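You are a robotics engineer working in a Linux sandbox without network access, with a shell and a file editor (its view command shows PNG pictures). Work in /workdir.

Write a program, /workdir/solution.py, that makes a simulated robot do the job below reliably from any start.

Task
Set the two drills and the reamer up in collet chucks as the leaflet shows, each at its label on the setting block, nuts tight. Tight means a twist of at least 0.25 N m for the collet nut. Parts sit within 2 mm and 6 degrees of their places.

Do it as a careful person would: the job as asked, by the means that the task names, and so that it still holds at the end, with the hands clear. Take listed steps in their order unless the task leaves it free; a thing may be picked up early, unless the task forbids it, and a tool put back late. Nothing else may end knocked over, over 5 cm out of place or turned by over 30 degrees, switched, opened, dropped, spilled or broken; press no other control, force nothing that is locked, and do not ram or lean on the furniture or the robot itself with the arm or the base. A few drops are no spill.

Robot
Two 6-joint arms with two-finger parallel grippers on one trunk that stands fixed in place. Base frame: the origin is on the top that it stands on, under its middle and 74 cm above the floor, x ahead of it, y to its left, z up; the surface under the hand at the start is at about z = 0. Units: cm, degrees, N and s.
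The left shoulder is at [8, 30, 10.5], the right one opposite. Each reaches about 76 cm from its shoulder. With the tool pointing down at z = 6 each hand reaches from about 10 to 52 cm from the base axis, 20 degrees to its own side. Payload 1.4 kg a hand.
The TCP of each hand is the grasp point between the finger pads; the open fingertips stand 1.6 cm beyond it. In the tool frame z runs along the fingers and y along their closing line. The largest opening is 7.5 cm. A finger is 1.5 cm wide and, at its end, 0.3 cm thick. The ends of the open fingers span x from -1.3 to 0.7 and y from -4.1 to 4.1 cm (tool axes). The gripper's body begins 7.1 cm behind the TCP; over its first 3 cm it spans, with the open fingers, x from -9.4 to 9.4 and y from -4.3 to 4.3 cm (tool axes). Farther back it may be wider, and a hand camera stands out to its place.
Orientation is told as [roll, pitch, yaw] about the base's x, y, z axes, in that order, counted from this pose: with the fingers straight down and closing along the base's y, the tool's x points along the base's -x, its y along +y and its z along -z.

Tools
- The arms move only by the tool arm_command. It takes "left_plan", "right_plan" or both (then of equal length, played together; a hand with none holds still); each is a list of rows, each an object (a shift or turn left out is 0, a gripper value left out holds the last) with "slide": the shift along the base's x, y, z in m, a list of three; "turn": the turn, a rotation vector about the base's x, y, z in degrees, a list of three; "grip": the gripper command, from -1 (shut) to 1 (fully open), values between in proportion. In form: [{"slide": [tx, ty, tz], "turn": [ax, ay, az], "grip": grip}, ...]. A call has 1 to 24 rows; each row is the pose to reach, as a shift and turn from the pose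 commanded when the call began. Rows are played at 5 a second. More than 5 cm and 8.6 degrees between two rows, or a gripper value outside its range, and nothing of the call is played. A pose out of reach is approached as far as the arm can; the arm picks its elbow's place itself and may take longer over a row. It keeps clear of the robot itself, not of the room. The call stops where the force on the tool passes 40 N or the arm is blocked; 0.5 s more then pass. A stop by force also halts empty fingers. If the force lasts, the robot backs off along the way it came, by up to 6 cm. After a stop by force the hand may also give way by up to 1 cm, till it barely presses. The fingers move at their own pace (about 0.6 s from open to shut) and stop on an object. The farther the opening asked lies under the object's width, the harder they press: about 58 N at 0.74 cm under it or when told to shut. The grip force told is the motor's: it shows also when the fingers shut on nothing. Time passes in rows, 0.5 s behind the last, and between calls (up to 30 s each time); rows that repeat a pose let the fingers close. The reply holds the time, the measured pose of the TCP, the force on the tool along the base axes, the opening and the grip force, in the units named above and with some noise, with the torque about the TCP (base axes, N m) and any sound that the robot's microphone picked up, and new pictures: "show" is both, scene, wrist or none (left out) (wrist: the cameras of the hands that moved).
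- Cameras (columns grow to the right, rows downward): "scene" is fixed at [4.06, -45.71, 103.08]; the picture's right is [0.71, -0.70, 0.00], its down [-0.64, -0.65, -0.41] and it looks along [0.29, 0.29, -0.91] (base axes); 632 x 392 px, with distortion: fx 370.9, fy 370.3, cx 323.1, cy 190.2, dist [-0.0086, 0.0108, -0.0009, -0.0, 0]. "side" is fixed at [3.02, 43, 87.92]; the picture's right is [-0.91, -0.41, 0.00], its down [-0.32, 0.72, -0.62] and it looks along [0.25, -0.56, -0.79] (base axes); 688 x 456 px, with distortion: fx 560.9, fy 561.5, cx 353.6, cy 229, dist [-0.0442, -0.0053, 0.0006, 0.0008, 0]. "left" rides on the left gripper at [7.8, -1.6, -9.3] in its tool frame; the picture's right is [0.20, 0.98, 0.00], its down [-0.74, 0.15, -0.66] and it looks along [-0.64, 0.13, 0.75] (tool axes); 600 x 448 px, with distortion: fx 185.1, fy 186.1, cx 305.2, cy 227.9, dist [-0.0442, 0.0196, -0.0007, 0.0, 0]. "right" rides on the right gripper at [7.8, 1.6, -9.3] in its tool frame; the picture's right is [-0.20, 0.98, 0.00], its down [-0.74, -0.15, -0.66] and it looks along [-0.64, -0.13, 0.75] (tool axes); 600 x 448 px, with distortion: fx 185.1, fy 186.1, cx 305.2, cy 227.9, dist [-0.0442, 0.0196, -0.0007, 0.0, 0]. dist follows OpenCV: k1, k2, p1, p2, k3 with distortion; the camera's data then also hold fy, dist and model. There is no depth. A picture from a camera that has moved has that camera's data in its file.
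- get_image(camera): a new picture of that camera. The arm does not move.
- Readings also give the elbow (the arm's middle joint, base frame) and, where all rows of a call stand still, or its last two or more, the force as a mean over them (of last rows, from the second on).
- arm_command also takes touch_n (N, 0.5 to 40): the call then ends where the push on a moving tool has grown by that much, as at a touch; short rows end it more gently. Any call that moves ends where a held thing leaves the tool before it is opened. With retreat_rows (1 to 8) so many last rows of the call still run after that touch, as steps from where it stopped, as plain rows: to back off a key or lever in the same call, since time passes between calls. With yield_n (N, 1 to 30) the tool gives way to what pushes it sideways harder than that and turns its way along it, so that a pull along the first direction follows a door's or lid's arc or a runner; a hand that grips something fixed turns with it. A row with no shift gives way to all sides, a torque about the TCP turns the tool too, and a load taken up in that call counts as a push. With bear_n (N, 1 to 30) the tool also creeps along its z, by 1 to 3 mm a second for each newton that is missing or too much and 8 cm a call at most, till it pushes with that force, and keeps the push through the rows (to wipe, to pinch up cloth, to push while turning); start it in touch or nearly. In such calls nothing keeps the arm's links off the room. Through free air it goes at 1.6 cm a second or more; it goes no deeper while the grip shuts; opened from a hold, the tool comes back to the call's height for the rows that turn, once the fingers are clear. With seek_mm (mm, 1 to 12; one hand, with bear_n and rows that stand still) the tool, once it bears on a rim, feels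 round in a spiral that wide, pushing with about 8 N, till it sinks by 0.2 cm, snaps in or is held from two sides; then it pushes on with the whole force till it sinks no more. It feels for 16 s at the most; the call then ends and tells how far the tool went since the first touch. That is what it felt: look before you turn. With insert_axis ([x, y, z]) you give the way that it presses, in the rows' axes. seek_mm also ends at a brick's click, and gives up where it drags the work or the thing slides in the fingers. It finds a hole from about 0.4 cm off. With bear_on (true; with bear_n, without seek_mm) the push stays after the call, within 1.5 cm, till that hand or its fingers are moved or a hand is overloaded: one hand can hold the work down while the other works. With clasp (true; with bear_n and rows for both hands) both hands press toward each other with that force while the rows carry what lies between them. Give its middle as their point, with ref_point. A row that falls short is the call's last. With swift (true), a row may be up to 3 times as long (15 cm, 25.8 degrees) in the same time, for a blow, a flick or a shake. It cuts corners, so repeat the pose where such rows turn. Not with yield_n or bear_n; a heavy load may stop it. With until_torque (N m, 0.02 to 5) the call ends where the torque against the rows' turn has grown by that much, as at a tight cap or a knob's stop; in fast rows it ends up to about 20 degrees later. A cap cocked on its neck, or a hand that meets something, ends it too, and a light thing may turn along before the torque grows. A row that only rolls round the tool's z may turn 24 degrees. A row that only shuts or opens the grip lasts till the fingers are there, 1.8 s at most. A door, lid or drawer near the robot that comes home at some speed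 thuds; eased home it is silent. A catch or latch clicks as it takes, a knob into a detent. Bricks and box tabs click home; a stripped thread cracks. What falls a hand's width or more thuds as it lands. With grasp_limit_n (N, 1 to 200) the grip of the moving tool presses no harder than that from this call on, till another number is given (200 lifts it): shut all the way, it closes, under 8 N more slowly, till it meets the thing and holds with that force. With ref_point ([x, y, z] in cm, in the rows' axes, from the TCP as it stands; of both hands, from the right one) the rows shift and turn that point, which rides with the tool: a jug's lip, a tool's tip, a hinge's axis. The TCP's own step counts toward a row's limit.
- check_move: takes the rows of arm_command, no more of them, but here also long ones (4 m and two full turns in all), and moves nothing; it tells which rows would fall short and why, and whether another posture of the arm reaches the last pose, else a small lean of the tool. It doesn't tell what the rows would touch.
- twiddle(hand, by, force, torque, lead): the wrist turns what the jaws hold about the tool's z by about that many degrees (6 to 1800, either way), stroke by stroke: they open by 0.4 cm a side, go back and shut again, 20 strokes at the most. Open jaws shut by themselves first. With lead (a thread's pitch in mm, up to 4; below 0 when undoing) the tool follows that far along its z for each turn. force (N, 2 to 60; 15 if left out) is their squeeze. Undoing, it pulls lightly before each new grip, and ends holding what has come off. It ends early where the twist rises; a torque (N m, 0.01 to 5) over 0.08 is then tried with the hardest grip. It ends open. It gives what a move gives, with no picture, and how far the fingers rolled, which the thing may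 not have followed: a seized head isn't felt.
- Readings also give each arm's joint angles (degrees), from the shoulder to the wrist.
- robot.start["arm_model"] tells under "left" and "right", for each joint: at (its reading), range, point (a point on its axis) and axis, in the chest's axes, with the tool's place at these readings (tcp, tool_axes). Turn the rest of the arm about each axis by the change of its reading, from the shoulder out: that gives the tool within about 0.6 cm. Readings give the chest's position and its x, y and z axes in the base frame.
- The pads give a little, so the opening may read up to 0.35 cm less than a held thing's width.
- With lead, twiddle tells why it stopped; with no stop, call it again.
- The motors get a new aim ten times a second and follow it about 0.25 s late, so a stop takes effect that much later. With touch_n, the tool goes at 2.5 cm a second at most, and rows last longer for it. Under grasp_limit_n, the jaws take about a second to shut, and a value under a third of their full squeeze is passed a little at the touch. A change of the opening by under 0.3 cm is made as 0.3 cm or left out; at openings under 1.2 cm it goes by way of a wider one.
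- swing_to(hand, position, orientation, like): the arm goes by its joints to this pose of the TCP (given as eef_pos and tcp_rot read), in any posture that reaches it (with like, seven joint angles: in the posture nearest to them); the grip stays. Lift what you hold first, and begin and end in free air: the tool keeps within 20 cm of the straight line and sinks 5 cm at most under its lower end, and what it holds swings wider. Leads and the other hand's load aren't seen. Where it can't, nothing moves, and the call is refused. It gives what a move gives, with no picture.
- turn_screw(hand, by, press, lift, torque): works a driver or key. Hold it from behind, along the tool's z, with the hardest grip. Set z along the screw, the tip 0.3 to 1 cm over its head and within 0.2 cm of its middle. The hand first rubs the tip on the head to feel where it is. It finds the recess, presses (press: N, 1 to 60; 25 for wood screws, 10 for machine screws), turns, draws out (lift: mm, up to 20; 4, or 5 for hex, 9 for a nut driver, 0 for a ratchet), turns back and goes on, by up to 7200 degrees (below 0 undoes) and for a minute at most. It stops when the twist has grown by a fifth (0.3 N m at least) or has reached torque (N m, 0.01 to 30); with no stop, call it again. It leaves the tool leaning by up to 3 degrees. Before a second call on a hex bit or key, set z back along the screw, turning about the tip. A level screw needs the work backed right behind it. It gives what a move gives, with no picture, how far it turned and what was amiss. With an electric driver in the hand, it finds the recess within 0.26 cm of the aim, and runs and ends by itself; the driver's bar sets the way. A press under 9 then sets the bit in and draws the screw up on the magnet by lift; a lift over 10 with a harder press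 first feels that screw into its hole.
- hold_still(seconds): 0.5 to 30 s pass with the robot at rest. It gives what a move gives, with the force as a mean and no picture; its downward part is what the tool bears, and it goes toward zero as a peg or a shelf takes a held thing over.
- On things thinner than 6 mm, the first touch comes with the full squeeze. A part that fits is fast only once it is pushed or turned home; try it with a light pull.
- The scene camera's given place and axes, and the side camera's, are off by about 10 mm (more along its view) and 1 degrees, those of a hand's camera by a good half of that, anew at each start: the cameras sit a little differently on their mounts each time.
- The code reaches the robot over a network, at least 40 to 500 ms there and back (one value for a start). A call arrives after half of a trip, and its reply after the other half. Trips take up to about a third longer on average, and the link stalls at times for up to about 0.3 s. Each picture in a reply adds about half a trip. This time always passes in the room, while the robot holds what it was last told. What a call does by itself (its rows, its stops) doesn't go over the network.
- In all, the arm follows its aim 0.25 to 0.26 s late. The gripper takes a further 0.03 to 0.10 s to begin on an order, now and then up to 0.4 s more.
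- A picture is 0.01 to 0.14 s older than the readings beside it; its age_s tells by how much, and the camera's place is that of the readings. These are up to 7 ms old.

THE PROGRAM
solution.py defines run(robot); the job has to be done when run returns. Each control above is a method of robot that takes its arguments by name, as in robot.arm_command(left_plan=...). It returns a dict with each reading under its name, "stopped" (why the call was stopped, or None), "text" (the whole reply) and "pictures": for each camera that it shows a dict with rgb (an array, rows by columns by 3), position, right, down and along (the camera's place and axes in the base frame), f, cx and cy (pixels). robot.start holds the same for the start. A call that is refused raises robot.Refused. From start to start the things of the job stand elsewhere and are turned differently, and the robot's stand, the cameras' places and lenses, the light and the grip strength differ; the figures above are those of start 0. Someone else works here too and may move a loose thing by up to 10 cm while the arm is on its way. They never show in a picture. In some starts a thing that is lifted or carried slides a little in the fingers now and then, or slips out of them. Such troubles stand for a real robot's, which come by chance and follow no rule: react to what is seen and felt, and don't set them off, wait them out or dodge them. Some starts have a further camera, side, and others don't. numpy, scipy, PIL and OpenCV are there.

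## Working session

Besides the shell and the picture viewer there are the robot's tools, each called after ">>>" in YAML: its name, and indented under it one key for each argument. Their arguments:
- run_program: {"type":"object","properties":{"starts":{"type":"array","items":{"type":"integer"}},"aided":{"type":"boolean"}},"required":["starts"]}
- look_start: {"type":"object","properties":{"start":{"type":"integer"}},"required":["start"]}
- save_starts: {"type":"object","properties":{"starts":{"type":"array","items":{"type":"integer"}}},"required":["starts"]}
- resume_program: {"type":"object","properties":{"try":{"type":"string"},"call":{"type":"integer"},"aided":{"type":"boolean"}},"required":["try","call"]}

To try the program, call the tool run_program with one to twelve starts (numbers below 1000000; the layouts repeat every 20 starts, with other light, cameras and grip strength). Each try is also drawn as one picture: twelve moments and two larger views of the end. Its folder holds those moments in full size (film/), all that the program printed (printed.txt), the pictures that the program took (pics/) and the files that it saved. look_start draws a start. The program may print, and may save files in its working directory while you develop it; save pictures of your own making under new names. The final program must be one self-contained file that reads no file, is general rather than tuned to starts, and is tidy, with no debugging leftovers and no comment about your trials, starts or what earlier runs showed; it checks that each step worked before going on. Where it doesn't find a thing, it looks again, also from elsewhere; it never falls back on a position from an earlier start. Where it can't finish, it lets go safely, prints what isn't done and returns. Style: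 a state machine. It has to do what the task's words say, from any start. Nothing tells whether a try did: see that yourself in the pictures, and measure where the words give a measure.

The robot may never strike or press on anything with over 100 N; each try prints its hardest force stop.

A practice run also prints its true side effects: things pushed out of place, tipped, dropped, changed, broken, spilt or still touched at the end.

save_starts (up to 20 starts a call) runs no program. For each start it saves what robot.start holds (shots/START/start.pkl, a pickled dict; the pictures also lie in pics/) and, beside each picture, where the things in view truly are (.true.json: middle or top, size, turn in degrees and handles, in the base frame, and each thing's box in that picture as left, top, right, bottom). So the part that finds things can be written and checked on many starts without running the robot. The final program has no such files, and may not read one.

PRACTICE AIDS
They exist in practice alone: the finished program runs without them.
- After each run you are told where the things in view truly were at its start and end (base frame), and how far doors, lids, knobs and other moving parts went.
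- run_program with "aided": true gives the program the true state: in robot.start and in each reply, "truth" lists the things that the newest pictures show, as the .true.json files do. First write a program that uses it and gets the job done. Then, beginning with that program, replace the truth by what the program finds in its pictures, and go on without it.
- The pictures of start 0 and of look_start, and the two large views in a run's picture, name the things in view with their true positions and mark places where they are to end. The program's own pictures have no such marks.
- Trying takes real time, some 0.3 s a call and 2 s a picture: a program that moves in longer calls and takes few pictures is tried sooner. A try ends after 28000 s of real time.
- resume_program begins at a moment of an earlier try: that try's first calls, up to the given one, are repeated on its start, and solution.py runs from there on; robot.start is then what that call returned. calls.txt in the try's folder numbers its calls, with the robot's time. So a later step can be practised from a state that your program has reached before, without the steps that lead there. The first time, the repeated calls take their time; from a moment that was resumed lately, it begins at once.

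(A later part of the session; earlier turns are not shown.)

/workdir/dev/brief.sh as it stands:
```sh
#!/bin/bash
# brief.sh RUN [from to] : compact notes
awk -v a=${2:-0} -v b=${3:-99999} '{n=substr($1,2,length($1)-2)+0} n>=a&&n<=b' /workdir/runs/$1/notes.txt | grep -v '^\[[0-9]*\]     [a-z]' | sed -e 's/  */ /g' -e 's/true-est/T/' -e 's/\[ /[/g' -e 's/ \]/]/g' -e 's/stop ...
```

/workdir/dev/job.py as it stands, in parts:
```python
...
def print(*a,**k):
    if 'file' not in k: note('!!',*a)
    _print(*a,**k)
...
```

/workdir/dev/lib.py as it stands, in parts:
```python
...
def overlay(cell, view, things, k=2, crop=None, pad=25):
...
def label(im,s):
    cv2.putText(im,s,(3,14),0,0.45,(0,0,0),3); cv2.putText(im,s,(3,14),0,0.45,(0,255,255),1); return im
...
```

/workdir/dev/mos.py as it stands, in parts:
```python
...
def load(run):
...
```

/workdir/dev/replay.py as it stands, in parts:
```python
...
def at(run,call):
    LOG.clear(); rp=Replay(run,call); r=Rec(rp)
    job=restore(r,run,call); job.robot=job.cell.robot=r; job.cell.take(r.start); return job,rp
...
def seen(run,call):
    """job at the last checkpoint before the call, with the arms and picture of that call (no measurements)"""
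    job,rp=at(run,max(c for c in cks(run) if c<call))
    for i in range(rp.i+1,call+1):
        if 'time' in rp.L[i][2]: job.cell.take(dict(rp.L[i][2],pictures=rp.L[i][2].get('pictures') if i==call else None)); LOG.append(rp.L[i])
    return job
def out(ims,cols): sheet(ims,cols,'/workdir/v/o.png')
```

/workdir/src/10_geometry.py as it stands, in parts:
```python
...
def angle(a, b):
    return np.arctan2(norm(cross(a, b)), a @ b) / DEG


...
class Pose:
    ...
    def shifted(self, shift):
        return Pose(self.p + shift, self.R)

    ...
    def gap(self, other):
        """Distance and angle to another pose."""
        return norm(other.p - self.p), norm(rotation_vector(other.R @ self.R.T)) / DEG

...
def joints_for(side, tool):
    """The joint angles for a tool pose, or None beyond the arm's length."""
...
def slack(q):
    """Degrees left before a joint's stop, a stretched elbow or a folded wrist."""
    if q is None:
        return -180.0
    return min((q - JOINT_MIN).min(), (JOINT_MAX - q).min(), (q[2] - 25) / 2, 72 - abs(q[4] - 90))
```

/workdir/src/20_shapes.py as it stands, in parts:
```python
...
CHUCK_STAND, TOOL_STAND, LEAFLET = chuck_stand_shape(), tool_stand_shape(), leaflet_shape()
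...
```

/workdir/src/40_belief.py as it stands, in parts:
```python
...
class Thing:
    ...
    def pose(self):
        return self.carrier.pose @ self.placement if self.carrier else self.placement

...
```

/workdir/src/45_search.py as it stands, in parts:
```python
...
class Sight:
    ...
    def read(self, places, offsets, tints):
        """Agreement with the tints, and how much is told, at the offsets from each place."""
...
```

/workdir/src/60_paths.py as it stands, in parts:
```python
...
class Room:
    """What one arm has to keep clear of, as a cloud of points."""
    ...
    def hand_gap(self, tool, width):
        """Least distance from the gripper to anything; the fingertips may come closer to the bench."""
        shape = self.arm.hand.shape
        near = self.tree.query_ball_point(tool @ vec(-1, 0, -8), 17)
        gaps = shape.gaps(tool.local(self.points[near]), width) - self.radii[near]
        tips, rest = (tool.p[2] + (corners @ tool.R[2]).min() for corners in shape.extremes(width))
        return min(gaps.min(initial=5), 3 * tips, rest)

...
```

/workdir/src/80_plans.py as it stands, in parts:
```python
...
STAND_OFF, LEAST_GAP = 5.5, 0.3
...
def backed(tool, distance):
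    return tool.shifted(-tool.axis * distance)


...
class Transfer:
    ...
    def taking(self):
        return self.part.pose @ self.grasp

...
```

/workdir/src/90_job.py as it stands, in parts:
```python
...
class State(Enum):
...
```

```bash
cd /workdir && dev/brief.sh 017_start5 103 126 | grep -v resem | cut -c1-135; dev/brief.sh 017_start5 243 249| grep -v resem | cut -c1-135; echo; dev/brief.sh 017_start17 160 206 | grep -v "resem\|stopped" | cut -c1-125 | head -70
```

```text
[103] track chuck [38.02 -9.78 1.8] yaw -0.1 tilt 91.0 T [-0.62 0.28 0.3] yaw 180.0 tilt 90 sup 0.58 len 364 off 2.7
[103] == CHOOSE t=434
[103] plan right chuck [38.02 -9.78 1.8] yaw -0.1 tilt 91.0 T [-0.62 0.28 0.3] yaw 180.0 tilt 90 -> 0 pitch 53 tilt 38
[103] == APPROACH t=434
[105] track chuck [38.02 -9.83 1.86] yaw -0.4 tilt 90.5 T [-0.62 0.33 0.24] yaw 180.0 tilt 90 sup 0.55 len 289 off 2.2
[105] == GRASP t=442
[106] track chuck [38.14 -9.9 2.02] yaw -0.1 tilt 90.4 T [-0.74 0.4 0.08] yaw 180.0 tilt 90 sup 0.52 len 321 off 1.9
[107] stopped: row 6 (right hand): the force on the tool changed by as much as was asked; the 
[107] play p [37.95 -13.7 2.7] w 5.25 F [-0.9 -0.1 0.5] T [-0.1 0.03 -0.07]
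[108] stopped: row 2 (right hand): the force on the tool changed by as much as was asked; the 
[108] play p [37.82 -13.71 2.61] w 5.25 F [-1.5 0.1 0.5] T [-0.05 0.07 -0.01]
[109] stopped: row 2 (right hand): the force on the tool changed by as much as was asked; the 
[109] play p [37.64 -13.69 2.66] w 5.25 F [-1.3 -0.1 1.1] T [-0.03 0. -0.01]
[109] !! grasp: the hand does not get to the chuck
[109] == RECOVER t=448
[110] grip p [38.16 -13.68 2.93] w 6.73 F [0.85 -0.41 5.29] T [-0.72 0.29 0.13]
[111] == CHOOSE t=451
[111] plan right chuck [38.14 -9.9 2.02] yaw -0.1 tilt 90.4 T [-0.74 0.4 0.08] yaw 180.0 tilt 90 -> 0 pitch -50 tilt 40
[111] == APPROACH t=451
[113] track chuck [38.17 -9.9 2.09] yaw -0.2 tilt 90.3 T [-0.77 0.4 0.01] yaw 180.0 tilt 90 sup 0.62 len 359 off 2.7
[113] == GRASP t=460
[114] track chuck [38.15 -9.55 2.09] yaw -0.3 tilt 90.7 T [-0.75 0.05 0.01] yaw 180.0 tilt 90 sup 0.66 len 394 off 0.7
[115] stopped: row 7 (right hand): the force on the tool changed by as much as was asked; the 
[115] play p [37.8 -13.2 2.56] w 5.25 F [-3.68 -8.39 13.49] T [-0.03 -0.03 0.01]
[116] stopped: row 2 (right hand): the force on the tool changed by as much as was asked; the 
[116] play p [37.67 -13.18 2.56] w 5.25 F [-1.5 -0.7 0.8] T [-0.01 0.02 0.02]
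[117] stopped: row 2 (right hand): the force on the tool changed by as much as was asked; the 
[117] play p [37.6 -13.13 2.59] w 5.25 F [-1.4 -0.5 0.] T [-0.01 -0.04 -0.02]
[117] !! grasp: the hand does not get to the chuck
[117] == RECOVER t=466
[118] grip p [38.12 -13.12 2.84] w 6.73 F [0.46 -1.73 2.45] T [-0.04 0.04 0.09]
[119] == CHOOSE t=469
[119] plan right chuck [38.15 -9.55 2.09] yaw -0.3 tilt 90.7 T [-0.75 0.05 0.01] yaw 180.0 tilt 90 -> 0 pitch -50 tilt 41
[119] == APPROACH t=469
[120] track chuck [38.19 -9.56 2.08] yaw -0.6 tilt 90.8 T [-0.79 0.06 0.02] yaw 180.0 tilt 90 sup 0.66 len 365 off 1.6
[120] == GRASP t=471
[121] track chuck [38.2 -9.57 2.1] yaw -0.5 tilt 90.7 T [-0.8 0.07 -0.] yaw 180.0 tilt 90 sup 0.64 len 408 off 2.2
[122] play p [38.22 -12.92 2.34] w 5.25 F [0.42 -0.35 0.12] T [0. 0.02 0.06]
[123] grip p [38.15 -12.89 2.22] w 3.2 F [-0.24 -0.14 1.07] T [0.01 0.03 0.05]
[124] track chuck [38.05 -10.16 3.79] yaw 1.3 tilt 88.8 T [-0.85 0.16 -0.09] yaw -180.0 tilt 88 sup 0.71 len 343 off 1.5
[124] load [14.49 2.89 88.76] F [0.12 0.12 -5.04] w 3.2
[124] == CARRY t=478
[125] track chuck [26.48 -13.77 10.56] yaw -135.4 tilt 4.4 T [-0.88 0.27 0.14] yaw -131.0 tilt 4 sup 0.80 len 335 off 1.4
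[125] load [1.47 5.27 4.4] F [0.7 -0.6 -4.] w 3.2
[125] == INSERT t=484
[125] !! insert: the right arm cannot reach along its way
[125] == RECOVER t=484
[125] == CARRY t=484
[125] !! carry: the chuck cannot be set down as it is held
[125] == RECOVER t=484
[125] == CARRY t=484
[126] == INSERT t=489
[243] peer [56. -48. 0.] from [46.67 -27.44 22.11]
[243] == SEARCH t=1008
[243] == CHOOSE t=1008
[243] plan right large collet [30.28 -46.93 2.2] yaw 0.0 tilt 0.0 T [-0.28 0.53 -0.] yaw -108.0 tilt 0 -> 0 pitch 15 tilt 15
[243] == APPROACH t=1008
[244] track large collet [30.71 -46.83 2.2] yaw 0.0 tilt 0.0 T [-0.71 0.43 -0.] yaw -108.0 tilt 0 sup 0.72 len 220 off 0.9
[244] == GRASP t=1017
[245] track large collet [30.71 -46.83 2.2] yaw 0.0 tilt 0.0 T [-0.71 0.43 0.] yaw -108.0 tilt 0 sup 0.70 len 242 off 0.5
[246] stopped: row 7 (right hand): the force on the tool changed by as much as was asked; the 
[246] play p [30.74 -46.6 4.89] w 4.55 F [-4.79 2.77 11.82] T [-0.14 -0.3 0.02]
[247] stopped: row 3 (right hand): the force on the tool changed by as much as was asked; the 
[247] play p [30.72 -46.62 4.88] w 4.55 F [-1.9 0.8 2.2] T [-0.07 -0.18 0.03]
[248] stopped: row 2 (right hand): the force on the tool changed by as much as was asked; the 
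[248] play p [30.79 -46.62 4.87] w 4.55 F [-0.2 1.2 2.5] T [-0.1 -0.22 0.]
[248] !! grasp: the hand does not get to the large collet
[248] == RECOVER t=1022
[249] grip p [30.71 -46.66 4.82] w 6.07 F [0.32 -0.1 1.1] T [-0.02 0. -0.01]

[160] track spot drill [35.18 -56.52 5.54] yaw 0.0 tilt 0.7 T [-0.18 -0.28 0.16] yaw -101.0 tilt 0 sup 0.69 len 113 off 0.5
[160] == GRASP t=497
[161] track spot drill [35.08 -56.44 5.51] yaw 0.0 tilt 1.2 T [-0.08 -0.36 0.19] yaw -101.0 tilt 0 sup 0.75 len 138 off 0.6
[162] play p [35.11 -56.45 7.14] w 3.17 F [-0.05 -0.25 0.61] T [-0.02 0.01 -0.01]
[163] grip p [35.1 -56.45 7.16] w 1.08 F [-0.22 -0.4 0.32] T [0.02 0.02 0.03]
[164] track spot drill [35.19 -56.54 9.43] yaw 0.1 tilt 2.5 T [-0.19 -0.16 0.17] yaw -101.0 tilt 0 sup 0.79 len 105 off 1.9
[164] load [48.18 -2.16 1.8] F [-0.19 -0.09 -1.46] w 1.08
[164] == CARRY t=504
[165] track spot drill [26.28 -9.26 17.79] yaw 75.2 tilt 1.1 T [-0.28 -0.04 0.11] yaw -26.0 tilt 3 sup 0.69 len 101 off 1.2
[165] load [0.01 6.19 0.36] F [-1. -0.6 -1.6] w 1.08
[165] == INSERT t=509
[166] track spot drill [26.26 -9.23 16.78] yaw 74.8 tilt 1.1 T [-0.26 -0.07 0.12] yaw -27.0 tilt 3 sup 0.72 len 100 off 0.5
[166] load [0.04 5.18 0.42] F [0.46 0.61 -0.51] w 1.08
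[167] track spot drill [26.27 -9.28 16.63] yaw 74.7 tilt 4.6 T [-0.27 -0.12 0.07] yaw -27.0 tilt 2 sup 0.78 len 107 off 1.2
[167] load [0.45 5.04 4.93] F [1.25 1.08 0.44] w 1.08
[168] track spot drill [26.34 -9.27 16.31] yaw 74.7 tilt 3.4 T [-0.24 -0.13 0.19] yaw -27.0 tilt 2 sup 0.72 len 108 off 1.0
[168] load [0.29 4.7 3.72] F [0.91 0.73 -0.03] w 1.08
[169] track spot drill [26.14 -9.51 16.45] yaw 74.2 tilt 2.0 T [-0.14 0.01 0.15] yaw -27.0 tilt 6 sup 0.76 len 112 off 1.3
[169] load [0.48 4.84 2.45] F [0.54 0.07 -0.8] w 1.08
[170] play p [26.07 -9.43 17.56] w 1.08 F [-1. -2. -0.9] T [0.02 0.01 0.02]
[170] load [0.05 4.39 0.62] F [-1. -2. -0.9] w 1.08
[171] play p [26.02 -9.48 17.55] w 1.08 F [0.4 -1.3 1.] T [-0.02 0.03 -0.01]
[171] load [0.07 4.37 0.4] F [0.4 -1.3 1.] w 1.08
[171] load [0.3 4.43 1.16] F [0.4 -1.3 1.] w 1.08
[172] track spot drill [26.49 -9.27 16.82] yaw 74.0 tilt 0.6 T [-0.49 -0.23 0.08] yaw -27.0 tilt 8 sup 0.67 len 107 off 0.8
[172] load [0.16 5.17 0.16] F [-0.71 -0.81 -1.68] w 1.08
[173] track spot drill [26.24 -9.36 16.49] yaw 73.6 tilt 4.6 T [-0.44 -0.24 0.11] yaw -28.0 tilt 8 sup 0.73 len 112 off 1.2
[173] load [0.55 4.86 4.98] F [1.08 0.77 -0.1] w 1.08
[174] track spot drill [26.35 -9.31 16.47] yaw 73.7 tilt 1.9 T [-0.55 -0.29 0.03] yaw -28.0 tilt 13 sup 0.72 len 110 off 0.7
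[174] load [0.16 4.82 1.49] F [0.73 0.6 -0.28] w 1.08
[175] track spot drill [26.41 -9.27 16.51] yaw 73.7 tilt 0.6 T [-0.61 -0.33 0.09] yaw -28.0 tilt 12 sup 0.73 len 110 off 0.5
[175] load [0.06 4.85 0.36] F [-0.19 -0.94 -1.68] w 1.08
[176] play p [25.7 -9.82 17.42] w 1.08 F [-1.3 0.1 1.5] T [0.01 0.03 -0.01]
[176] load [0.07 4.37 0.78] F [-1.3 0.1 1.5] w 1.08
[177] play p [25.61 -9.86 17.45] w 1.08 F [-0.5 -0.4 -0.3] T [0. -0.01 0.03]
[177] load [0.13 4.33 2.66] F [-0.5 -0.4 -0.3] w 1.08
[177] load [0.2 4.36 1.78] F [-0.5 -0.4 -0.3] w 1.08
[178] track spot drill [26.5 -9.3 16.81] yaw 74.2 tilt 4.8 T [-0.9 -0.5 0.09] yaw -28.0 tilt 12 sup 0.78 len 98 off 2.0
[178] load [0.54 5.16 4.41] F [-0.83 -0.7 -1.47] w 1.08
[179] track spot drill [26.34 -9.36 16.62] yaw 74.2 tilt 0.7 T [-0.94 -0.54 0.18] yaw -27.0 tilt 7 sup 0.70 len 98 off 1.0
[179] load [0.04 4.96 0.15] F [-0.8 -0.61 -1.9] w 1.08
[180] play p [25.52 -9.97 16.79] w 1.08 F [-1.1 -0.7 -2.2] T [0.01 0.01 0.02]
[180] load [0.07 3.52 0.38] F [-1.1 -0.7 -2.2] w 1.08
[181] play p [25.54 -10. 16.6] w 1.08 F [1.2 1.3 -0.1] T [-0.05 0.04 -0.03]
[181] load [0.05 3.31 0.37] F [1.2 1.3 -0.1] w 1.08
[181] load [0.29 4.43 1.9] F [1.2 1.3 -0.1] w 1.08
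[182] track spot drill [26.45 -9.27 16.68] yaw 74.2 tilt 2.8 T [-0.95 -0.63 -0.88] yaw -27.0 tilt 8 sup 0.78 len 71 off 0.9
[182] load [0.17 5.02 2.99] F [-0.3 -0.41 -2.45] w 1.08
[183] track spot drill [26.33 -9.42 16.47] yaw 74.2 tilt 1.3 T [-1.03 -0.68 -0.77] yaw -27.0 tilt 10 sup 0.83 len 69 off 0.6
[183] load [0.11 4.81 0.79] F [0.35 0.47 -0.27] w 1.08
[184] play p [25.34 -10.15 16.65] w 1.08 F [-0.9 0.1 -0.9] T [-0.04 0.05 -0.04]
[184] load [0.28 3.44 0.78] F [-0.9 0.1 -0.9] w 1.08
[185] play p [25.32 -10.12 16.66] w 1.08 F [-0.4 0.2 0.9] T [-0.06 0.09 -0.01]
[185] load [0.4 3.43 1.74] F [-0.4 0.2 0.9] w 1.08
[185] load [0.45 4.44 4.55] F [-0.4 0.2 0.9] w 1.08
[186] track spot drill [26.22 -9.42 15.96] yaw 75.5 tilt 4.2 T [-1.12 -0.58 0.24] yaw -26.0 tilt 4 sup 0.75 len 95 off 2.3
[186] load [0.57 4.32 4.46] F [-0.59 -0.79 -1.41] w 1.08
[187] track spot drill [26.16 -9.4 16.41] yaw 75.5 tilt 1.0 T [-1.16 -0.7 0.19] yaw -26.0 tilt 8 sup 0.68 len 89 off 0.8
[187] load [0.34 4.75 1.39] F [1.03 0.38 0.16] w 1.08
[188] track spot drill [26.11 -9.34 16.51] yaw 75.3 tilt 0.7 T [-1.11 -0.66 0.09] yaw -27.0 tilt 9 sup 0.75 len 95 off 0.8
[188] load [0.22 4.86 0.29] F [0.66 0.76 0.36] w 1.08
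[189] play p [25.09 -10.18 17.56] w 1.08 F [-1.4 -1.3 0.7] T [-0.03 0. -0.01]
[189] load [0.13 4.38 0.67] F [-1.4 -1.3 0.7] w 1.08
[190] play p [25.14 -10.16 17.57] w 1.08 F [-1.6 -1.1 3.6] T [-0.03 0.01 0.02]
[190] load [0.12 4.37 0.28] F [-1.6 -1.1 3.6] w 1.08
[190] load [0.54 4.41 3.9] F [-1.6 -1.1 3.6] w 1.08
[191] track spot drill [26.41 -9.42 16.78] yaw 76.1 tilt 4.1 T [-1.01 -0.58 0.02] yaw -26.0 tilt 12 sup 0.80 len 89 off 0.8
[191] load [0.32 5.14 3.9] F [0.21 0.55 0.01] w 1.08
[192] track spot drill [26.57 -9.36 16.52] yaw 75.9 tilt 0.9 T [-1.07 -0.64 0.18] yaw -26.0 tilt 9 sup 0.69 len 94 off 1.0
[192] load [0.24 4.87 0.63] F [-0.6 -0.41 -1.85] w 1.08
```

```bash
cd /workdir && cat dev/mos.py | head -40; cat > /tmp/q.py <<'E'
exec(open('/workdir/dev/replay.py').read())
ims=[]
for call in (106,114,245):
    job=seen('017_start5',call); cell=job.cell; v=cell.views['right']
    ims.append(label(overlay(cell,v,[t for t in cell.things[1:] if t.shape is not LEAFLET]+[cell.right.hand],1.1),str(call)))
    m=job.move; room=Room(m.arm,[m.part]); t=m.taking()
    print(call,'gap',room.hand_gap(t,m.hold.opening),t.p,t.R[:,0],t.R[:,2],m.hold)
out(ims,3)
E
python3 /tmp/q.py
```

```text
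import sys,pickle,cv2,numpy as np,glob
class Lazy(dict):
    def __init__(s,p,f): dict.__init__(s,p); s.f=f
    def __missing__(s,k):
        if k=='rgb': return cv2.imread(s.f)[:,:,::-1].copy()
        raise KeyError(k)
def load(run):
    d=(glob.glob(f'/workdir/runs/{run}') or glob.glob(f'/workdir/runs/{run}*'))[0]
    L=pickle.load(open(glob.glob(d+'/**/log.pkl',recursive=True)[0],'rb'))
    files={c:sorted(glob.glob(d+'/pics/*_%s.png'%c),key=lambda f:int(f.split('/')[-1].split('_')[0])) for c in ('left','right','scene','side')}
    for n,k,o in L[::-1]:
        for c,p in list((o.get('pictures') or {}).items()):
            if 'png' in p: p['rgb']=cv2.imdecode(p.pop('png'),1)
            elif files[c]: o['pictures'][c]=Lazy(p,files[c].pop())
    return L
def pics(log):
    return {(i,c):p for i,(n,k,o) in enumerate(log) for c,p in (o.get('pictures') or {}).items()}
def sheet(ims,cols,out):
    h=max(i.shape[0] for i in ims); w=max(i.shape[1] for i in ims)
    ims=[cv2.copyMakeBorder(i,0,h-i.shape[0],0,w-i.shape[1],0) for i in ims]
    while len(ims)%cols: ims.append(ims[0]*0)
    cv2.imwrite(out,np.vstack([np.hstack(ims[i:i+cols]) for i in range(0,len(ims),cols)]))
if __name__=='__main__':
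    P=pics(load(sys.argv[1])); cols=int(sys.argv[2]); k=float(sys.argv[3]); ims=[]
    for a in sys.argv[4:]:
        f=a.split(':'); i=int(f[0].rstrip('lrsd')); cam={'l':'left','r':'right','s':'scene','d':'side'}.get(f[0][-1])
        p=[v for (j,c),v in P.items() if j==i and (cam is None or c==cam)][0]
        im=p['rgb'][:,:,::-1].copy()
        if len(f)>1: x0,y0,x1,y1=map(int,f[1].split(',')); im=im[y0:y1,x0:x1]
        kk=float(f[2]) if len(f)>2 else k
        im=cv2.resize(im,None,fx=kk,fy=kk,interpolation=cv2.INTER_CUBIC if kk>1 else cv2.INTER_AREA); cv2.putText(im,f[0],(3,18),0,0.6,(0,255,255),2); ims.append(im)
    sheet(ims,cols,'/workdir/v/o.png')
106 gap 1.3138829011361979 [ 37.99 -13.18   2.15] [0.   0.79 0.61] [ 0.01  0.61 -0.79] Hold(height=7.6, depth=np.float64(0.4), width=3.18)
114 gap 1.7595716328560875 [ 38.17 -13.26   2.38] [-0.02 -0.76 -0.65] [-0.02  0.65 -0.76] Hold(height=7.6, depth=np.float64(0.4), width=3.18)
245 gap 0.8489044162703479 [ 30.56 -46.69   4.32] [-0.68  0.68 -0.26] [ 0.18 -0.18 -0.97] Hold(height=3.1, depth=np.float64(0.8), width=2.45)
```

View /workdir/v/o.png

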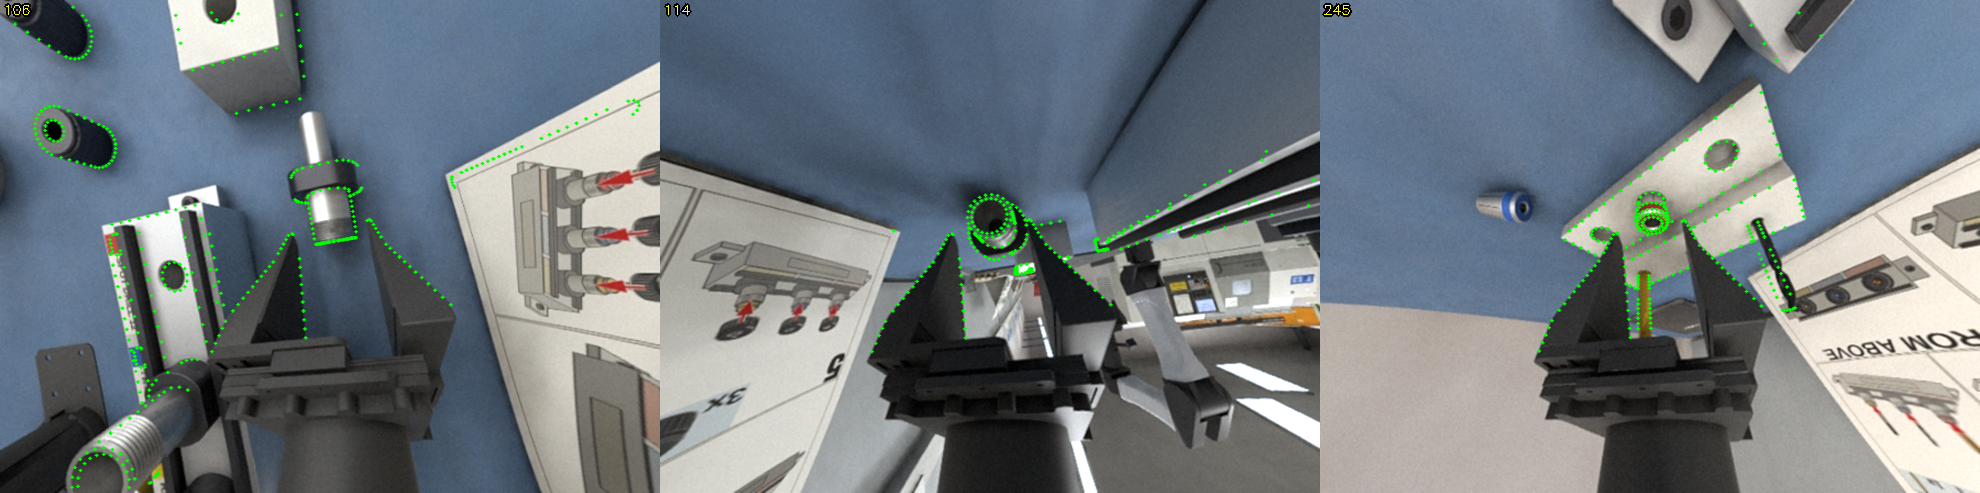

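```bash
cd /workdir && cat > /tmp/q.py <<'E'
exec(open('/workdir/dev/replay.py').read())
L=load('017_start5')
for call in (106,107,108,109,110,114,115,116,117,121,122):
    n,k,o=L[call]; print(call,o['right_joint angles'],o['right_eef_pos'],o['right_tcp_rot'],o['right_contact_force'],o['right_wrist_torque'],len(k['right_plan']), np.round(np.array(k['right_plan'][-1]['slide'])*100,2))
print(L[107][2]['text'][:900]); print(L[115][2]['text'][:400])
E
python3 /tmp/q.py
```

```text
106 [3.3, 19.0, 0.0, 118.1, 41.9, 51.4, 94.4] [37.47, -14.36, 3.9] [-2.2, 38.5, -91.5] [-0.6, 0.1, 0.5] [-0.02, 0.02, 0.0] 4 [-0.36  1.97 -2.75]
107 [5.8, 13.6, 0.0, 130.8, 19.4, 53.3, 97.0] [37.41, -13.34, 2.45] [15.0, 37.1, -80.8] [-0.9, -0.1, 0.5] [-0.1, 0.03, -0.07] 7 [-0.2   1.58 -2.11]
108 [6.0, 12.7, 0.0, 131.9, 18.2, 54.3, 97.6] [37.29, -13.36, 2.36] [15.8, 36.3, -80.7] [-1.5, 0.1, 0.5] [-0.05, 0.07, -0.01] 4 [ 0.08  0.45 -0.49]
109 [6.1, 12.4, 0.0, 132.2, 18.2, 54.2, 97.7] [37.13, -13.35, 2.42] [15.7, 36.4, -80.9] [-1.3, -0.1, 1.1] [-0.03, 0.0, -0.01] 4 [ 0.22  0.46 -0.38]
110 [6.0, 12.5, 0.0, 131.8, 17.3, 54.2, 97.1] [37.66, -13.35, 2.68] [17.7, 36.1, -79.4] [1.5, -1.0, 6.1] [-0.72, 0.29, 0.13] 3 [ 0. -0. -0.]
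114 [13.9, 15.2, 0.0, 109.7, 46.5, 49.7, -73.0] [37.77, -14.39, 4.15] [3.4, -40.9, 88.8] [-0.7, 0.1, 1.4] [0.02, 0.03, 0.02] 4 [-0.05  1.97 -2.34]
115 [19.6, 3.2, 0.0, 133.0, 13.6, 57.0, -68.3] [37.29, -12.87, 2.15] [-22.1, -38.5, 104.9] [-1.5, 0.0, 0.9] [-0.03, -0.03, 0.01] 7 [-0.28  1.88 -2.25]
116 [19.7, 2.8, 0.0, 133.5, 13.1, 57.0, -68.3] [37.17, -12.86, 2.15] [-22.4, -38.6, 105.2] [-1.5, -0.7, 0.8] [-0.01, 0.02, 0.02] 3 [ 0.27  0.29 -0.24]
117 [19.8, 2.6, 0.0, 133.7, 12.9, 57.0, -68.0] [37.1, -12.81, 2.18] [-22.5, -38.7, 105.1] [-1.4, -0.5, 0.0] [-0.01, -0.04, -0.02] 3 [ 0.39  0.27 -0.24]
121 [14.0, 14.1, 0.0, 111.8, 44.1, 49.0, -73.2] [37.58, -14.17, 4.03] [1.6, -42.0, 90.4] [0.5, 0.7, 0.6] [0.01, -0.02, -0.01] 4 [-0.    1.86 -2.56]
122 [17.1, 15.8, 0.0, 114.2, 37.1, 50.5, -69.0] [37.62, -12.53, 2.12] [1.1, -41.2, 90.4] [0.0, 0.0, 0.8] [0.0, 0.02, 0.06] 7 [-0.03  1.69 -1.88]
time: 446.1
left_eef_pos: [12.66, 47.02, 18.92]
left_tcp_rot: [0.6, -5.5, 71.6]
left_contact_force: [0.2, 0.7, 0.2]
left_wrist_torque: [0.0, -0.02, 0.05]
left_width: 7.49
left_grip_force: 0.0
left_joint angles: [-68.6, -12.8, 0.0, 100.4, 86.9, 90.9, 3.0]
left_elbow: [4.61, 26.4, 36.18]
right_eef_pos: [37.41, -13.34, 2.45]
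right_tcp_rot: [15.0, 37.1, -80.8]
right_contact_force: [-0.9, -0.1, 0.5]
right_wrist_torque: [-0.1, 0.03, -0.07]
right_width: 5.25
right_grip_force: 0.1
right_joint angles: [5.8, 13.6, 0.0, 130.8, 19.4, 53.3, 97.0]
right_elbow: [14.23, -29.19, 36.21]
right joints allow a turn about the tool's z of: [20.0, -230.0]
chest position: [-0.0, -0.01, 10.5]
chest axes: [[1.0, 0.0, 0.0], [0.0, 1.0, 0.0], [0.0, 0.0, 1.0]]
stopped in row 6 (right hand): the force on the tool changed by as much as was asked; the commanded pose now lies on the row's line, as far along as the tool go
time: 464.4
left_eef_pos: [12.66, 47.02, 18.92]
left_tcp_rot: [0.6, -5.5, 71.6]
left_contact_force: [0.5, 0.2, 0.7]
left_mean force: [-0.11, -0.5, 0.65]
left_wrist_torque: [-0.04, -0.02, -0.03]
left_width: 7.49
left_grip_force: 0.0
left_joint angles: [-68.6, -12.8, 0.0, 100.4, 86.9, 90.9, 3.0]
left_elbow: [4.61, 26.4, 36.18]
right_eef_pos: [37.29, -12.87, 2.15]
right_tcp_rot: [-22.1, -38.5, 104.9]
```

```bash
cd /workdir && cp -r src /tmp/src_v2 && cat > /tmp/q.py <<'E'
exec(open('/workdir/dev/replay.py').read())
for run,call in (('017_start1',142),('017_start17',120)):
    job,rp=at(run,call); print(job.state)
    if job.state is State.RECOVER or True:
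        m=job.move; arm=m.arm; room=Room(arm); goal=backed(m.taking(),STAND_OFF); q=arm.linkage.joints_for(goal)
        w=max(arm.width,m.hold.opening+.3)
        print('start',arm.pose.p,angle(arm.pose.axis,-Z),room.gap(arm.linkage.q,w),slack(arm.linkage.q),'goal',goal.p,room.gap(q,w),slack(q),w)
        for t in (arm.pose,goal):
            for way in (Z,-t.axis):
                print([ (round(room.gap(qq,w),2),round(slack(qq))) if (qq:=arm.linkage.joints_for(t.shifted(way*d))) is not None else None for d in (0,1,2,3,4,6)])
E
python3 /tmp/q.py
```

```text
State.RECOVER
start [ 30.17 -18.49  16.35] 14.957651986765388 1.2732940108557835 16.410867243321874 goal [ 44.73 -47.95  12.16] 1.1737184147165058 27.513845439708547 3.48
[(np.float64(1.27), 16), (np.float64(1.28), 14), (np.float64(1.28), 12), (np.float64(1.28), 9), (np.float64(2.06), 7), (np.float64(3.99), 2)]
[(np.float64(1.27), 16), (np.float64(1.28), 14), (np.float64(1.28), 12), (np.float64(1.4), 10), (np.float64(2.19), 7), (np.float64(4.19), 3)]
[(np.float64(1.17), 28), (np.float64(1.46), 26), (np.float64(2.35), 25), (np.float64(3.25), 24), (np.float64(4.16), 22), (np.float64(5.0), 19)]
[(np.float64(1.17), 28), (np.float64(1.56), 27), (np.float64(2.53), 27), (np.float64(3.53), 26), (np.float64(4.53), 26), (np.float64(5.0), 23)]
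State.RECOVER
start [ 36.38 -50.49   9.6 ] 14.498384075063413 1.1227868558152063 30.27412822213848 goal [ 34.57 -49.4   12.19] 1.1984202281038476 38.9868663127144 3.28
[(np.float64(1.12), 30), (np.float64(1.12), 28), (np.float64(1.13), 26), (np.float64(1.13), 23), (np.float64(1.25), 21), (np.float64(3.13), 16)]
[(np.float64(1.12), 30), (np.float64(1.12), 28), (np.float64(1.12), 26), (np.float64(1.12), 24), (np.float64(1.38), 22), (np.float64(3.32), 18)]
[(np.float64(1.2), 39), (np.float64(1.5), 37), (np.float64(2.39), 34), (np.float64(3.29), 32), (np.float64(4.09), 30), (np.float64(5.0), 25)]
[(np.float64(1.2), 39), (np.float64(1.57), 37), (np.float64(2.57), 35), (np.float64(3.57), 33), (np.float64(4.14), 31), (np.float64(5.0), 27)]
```

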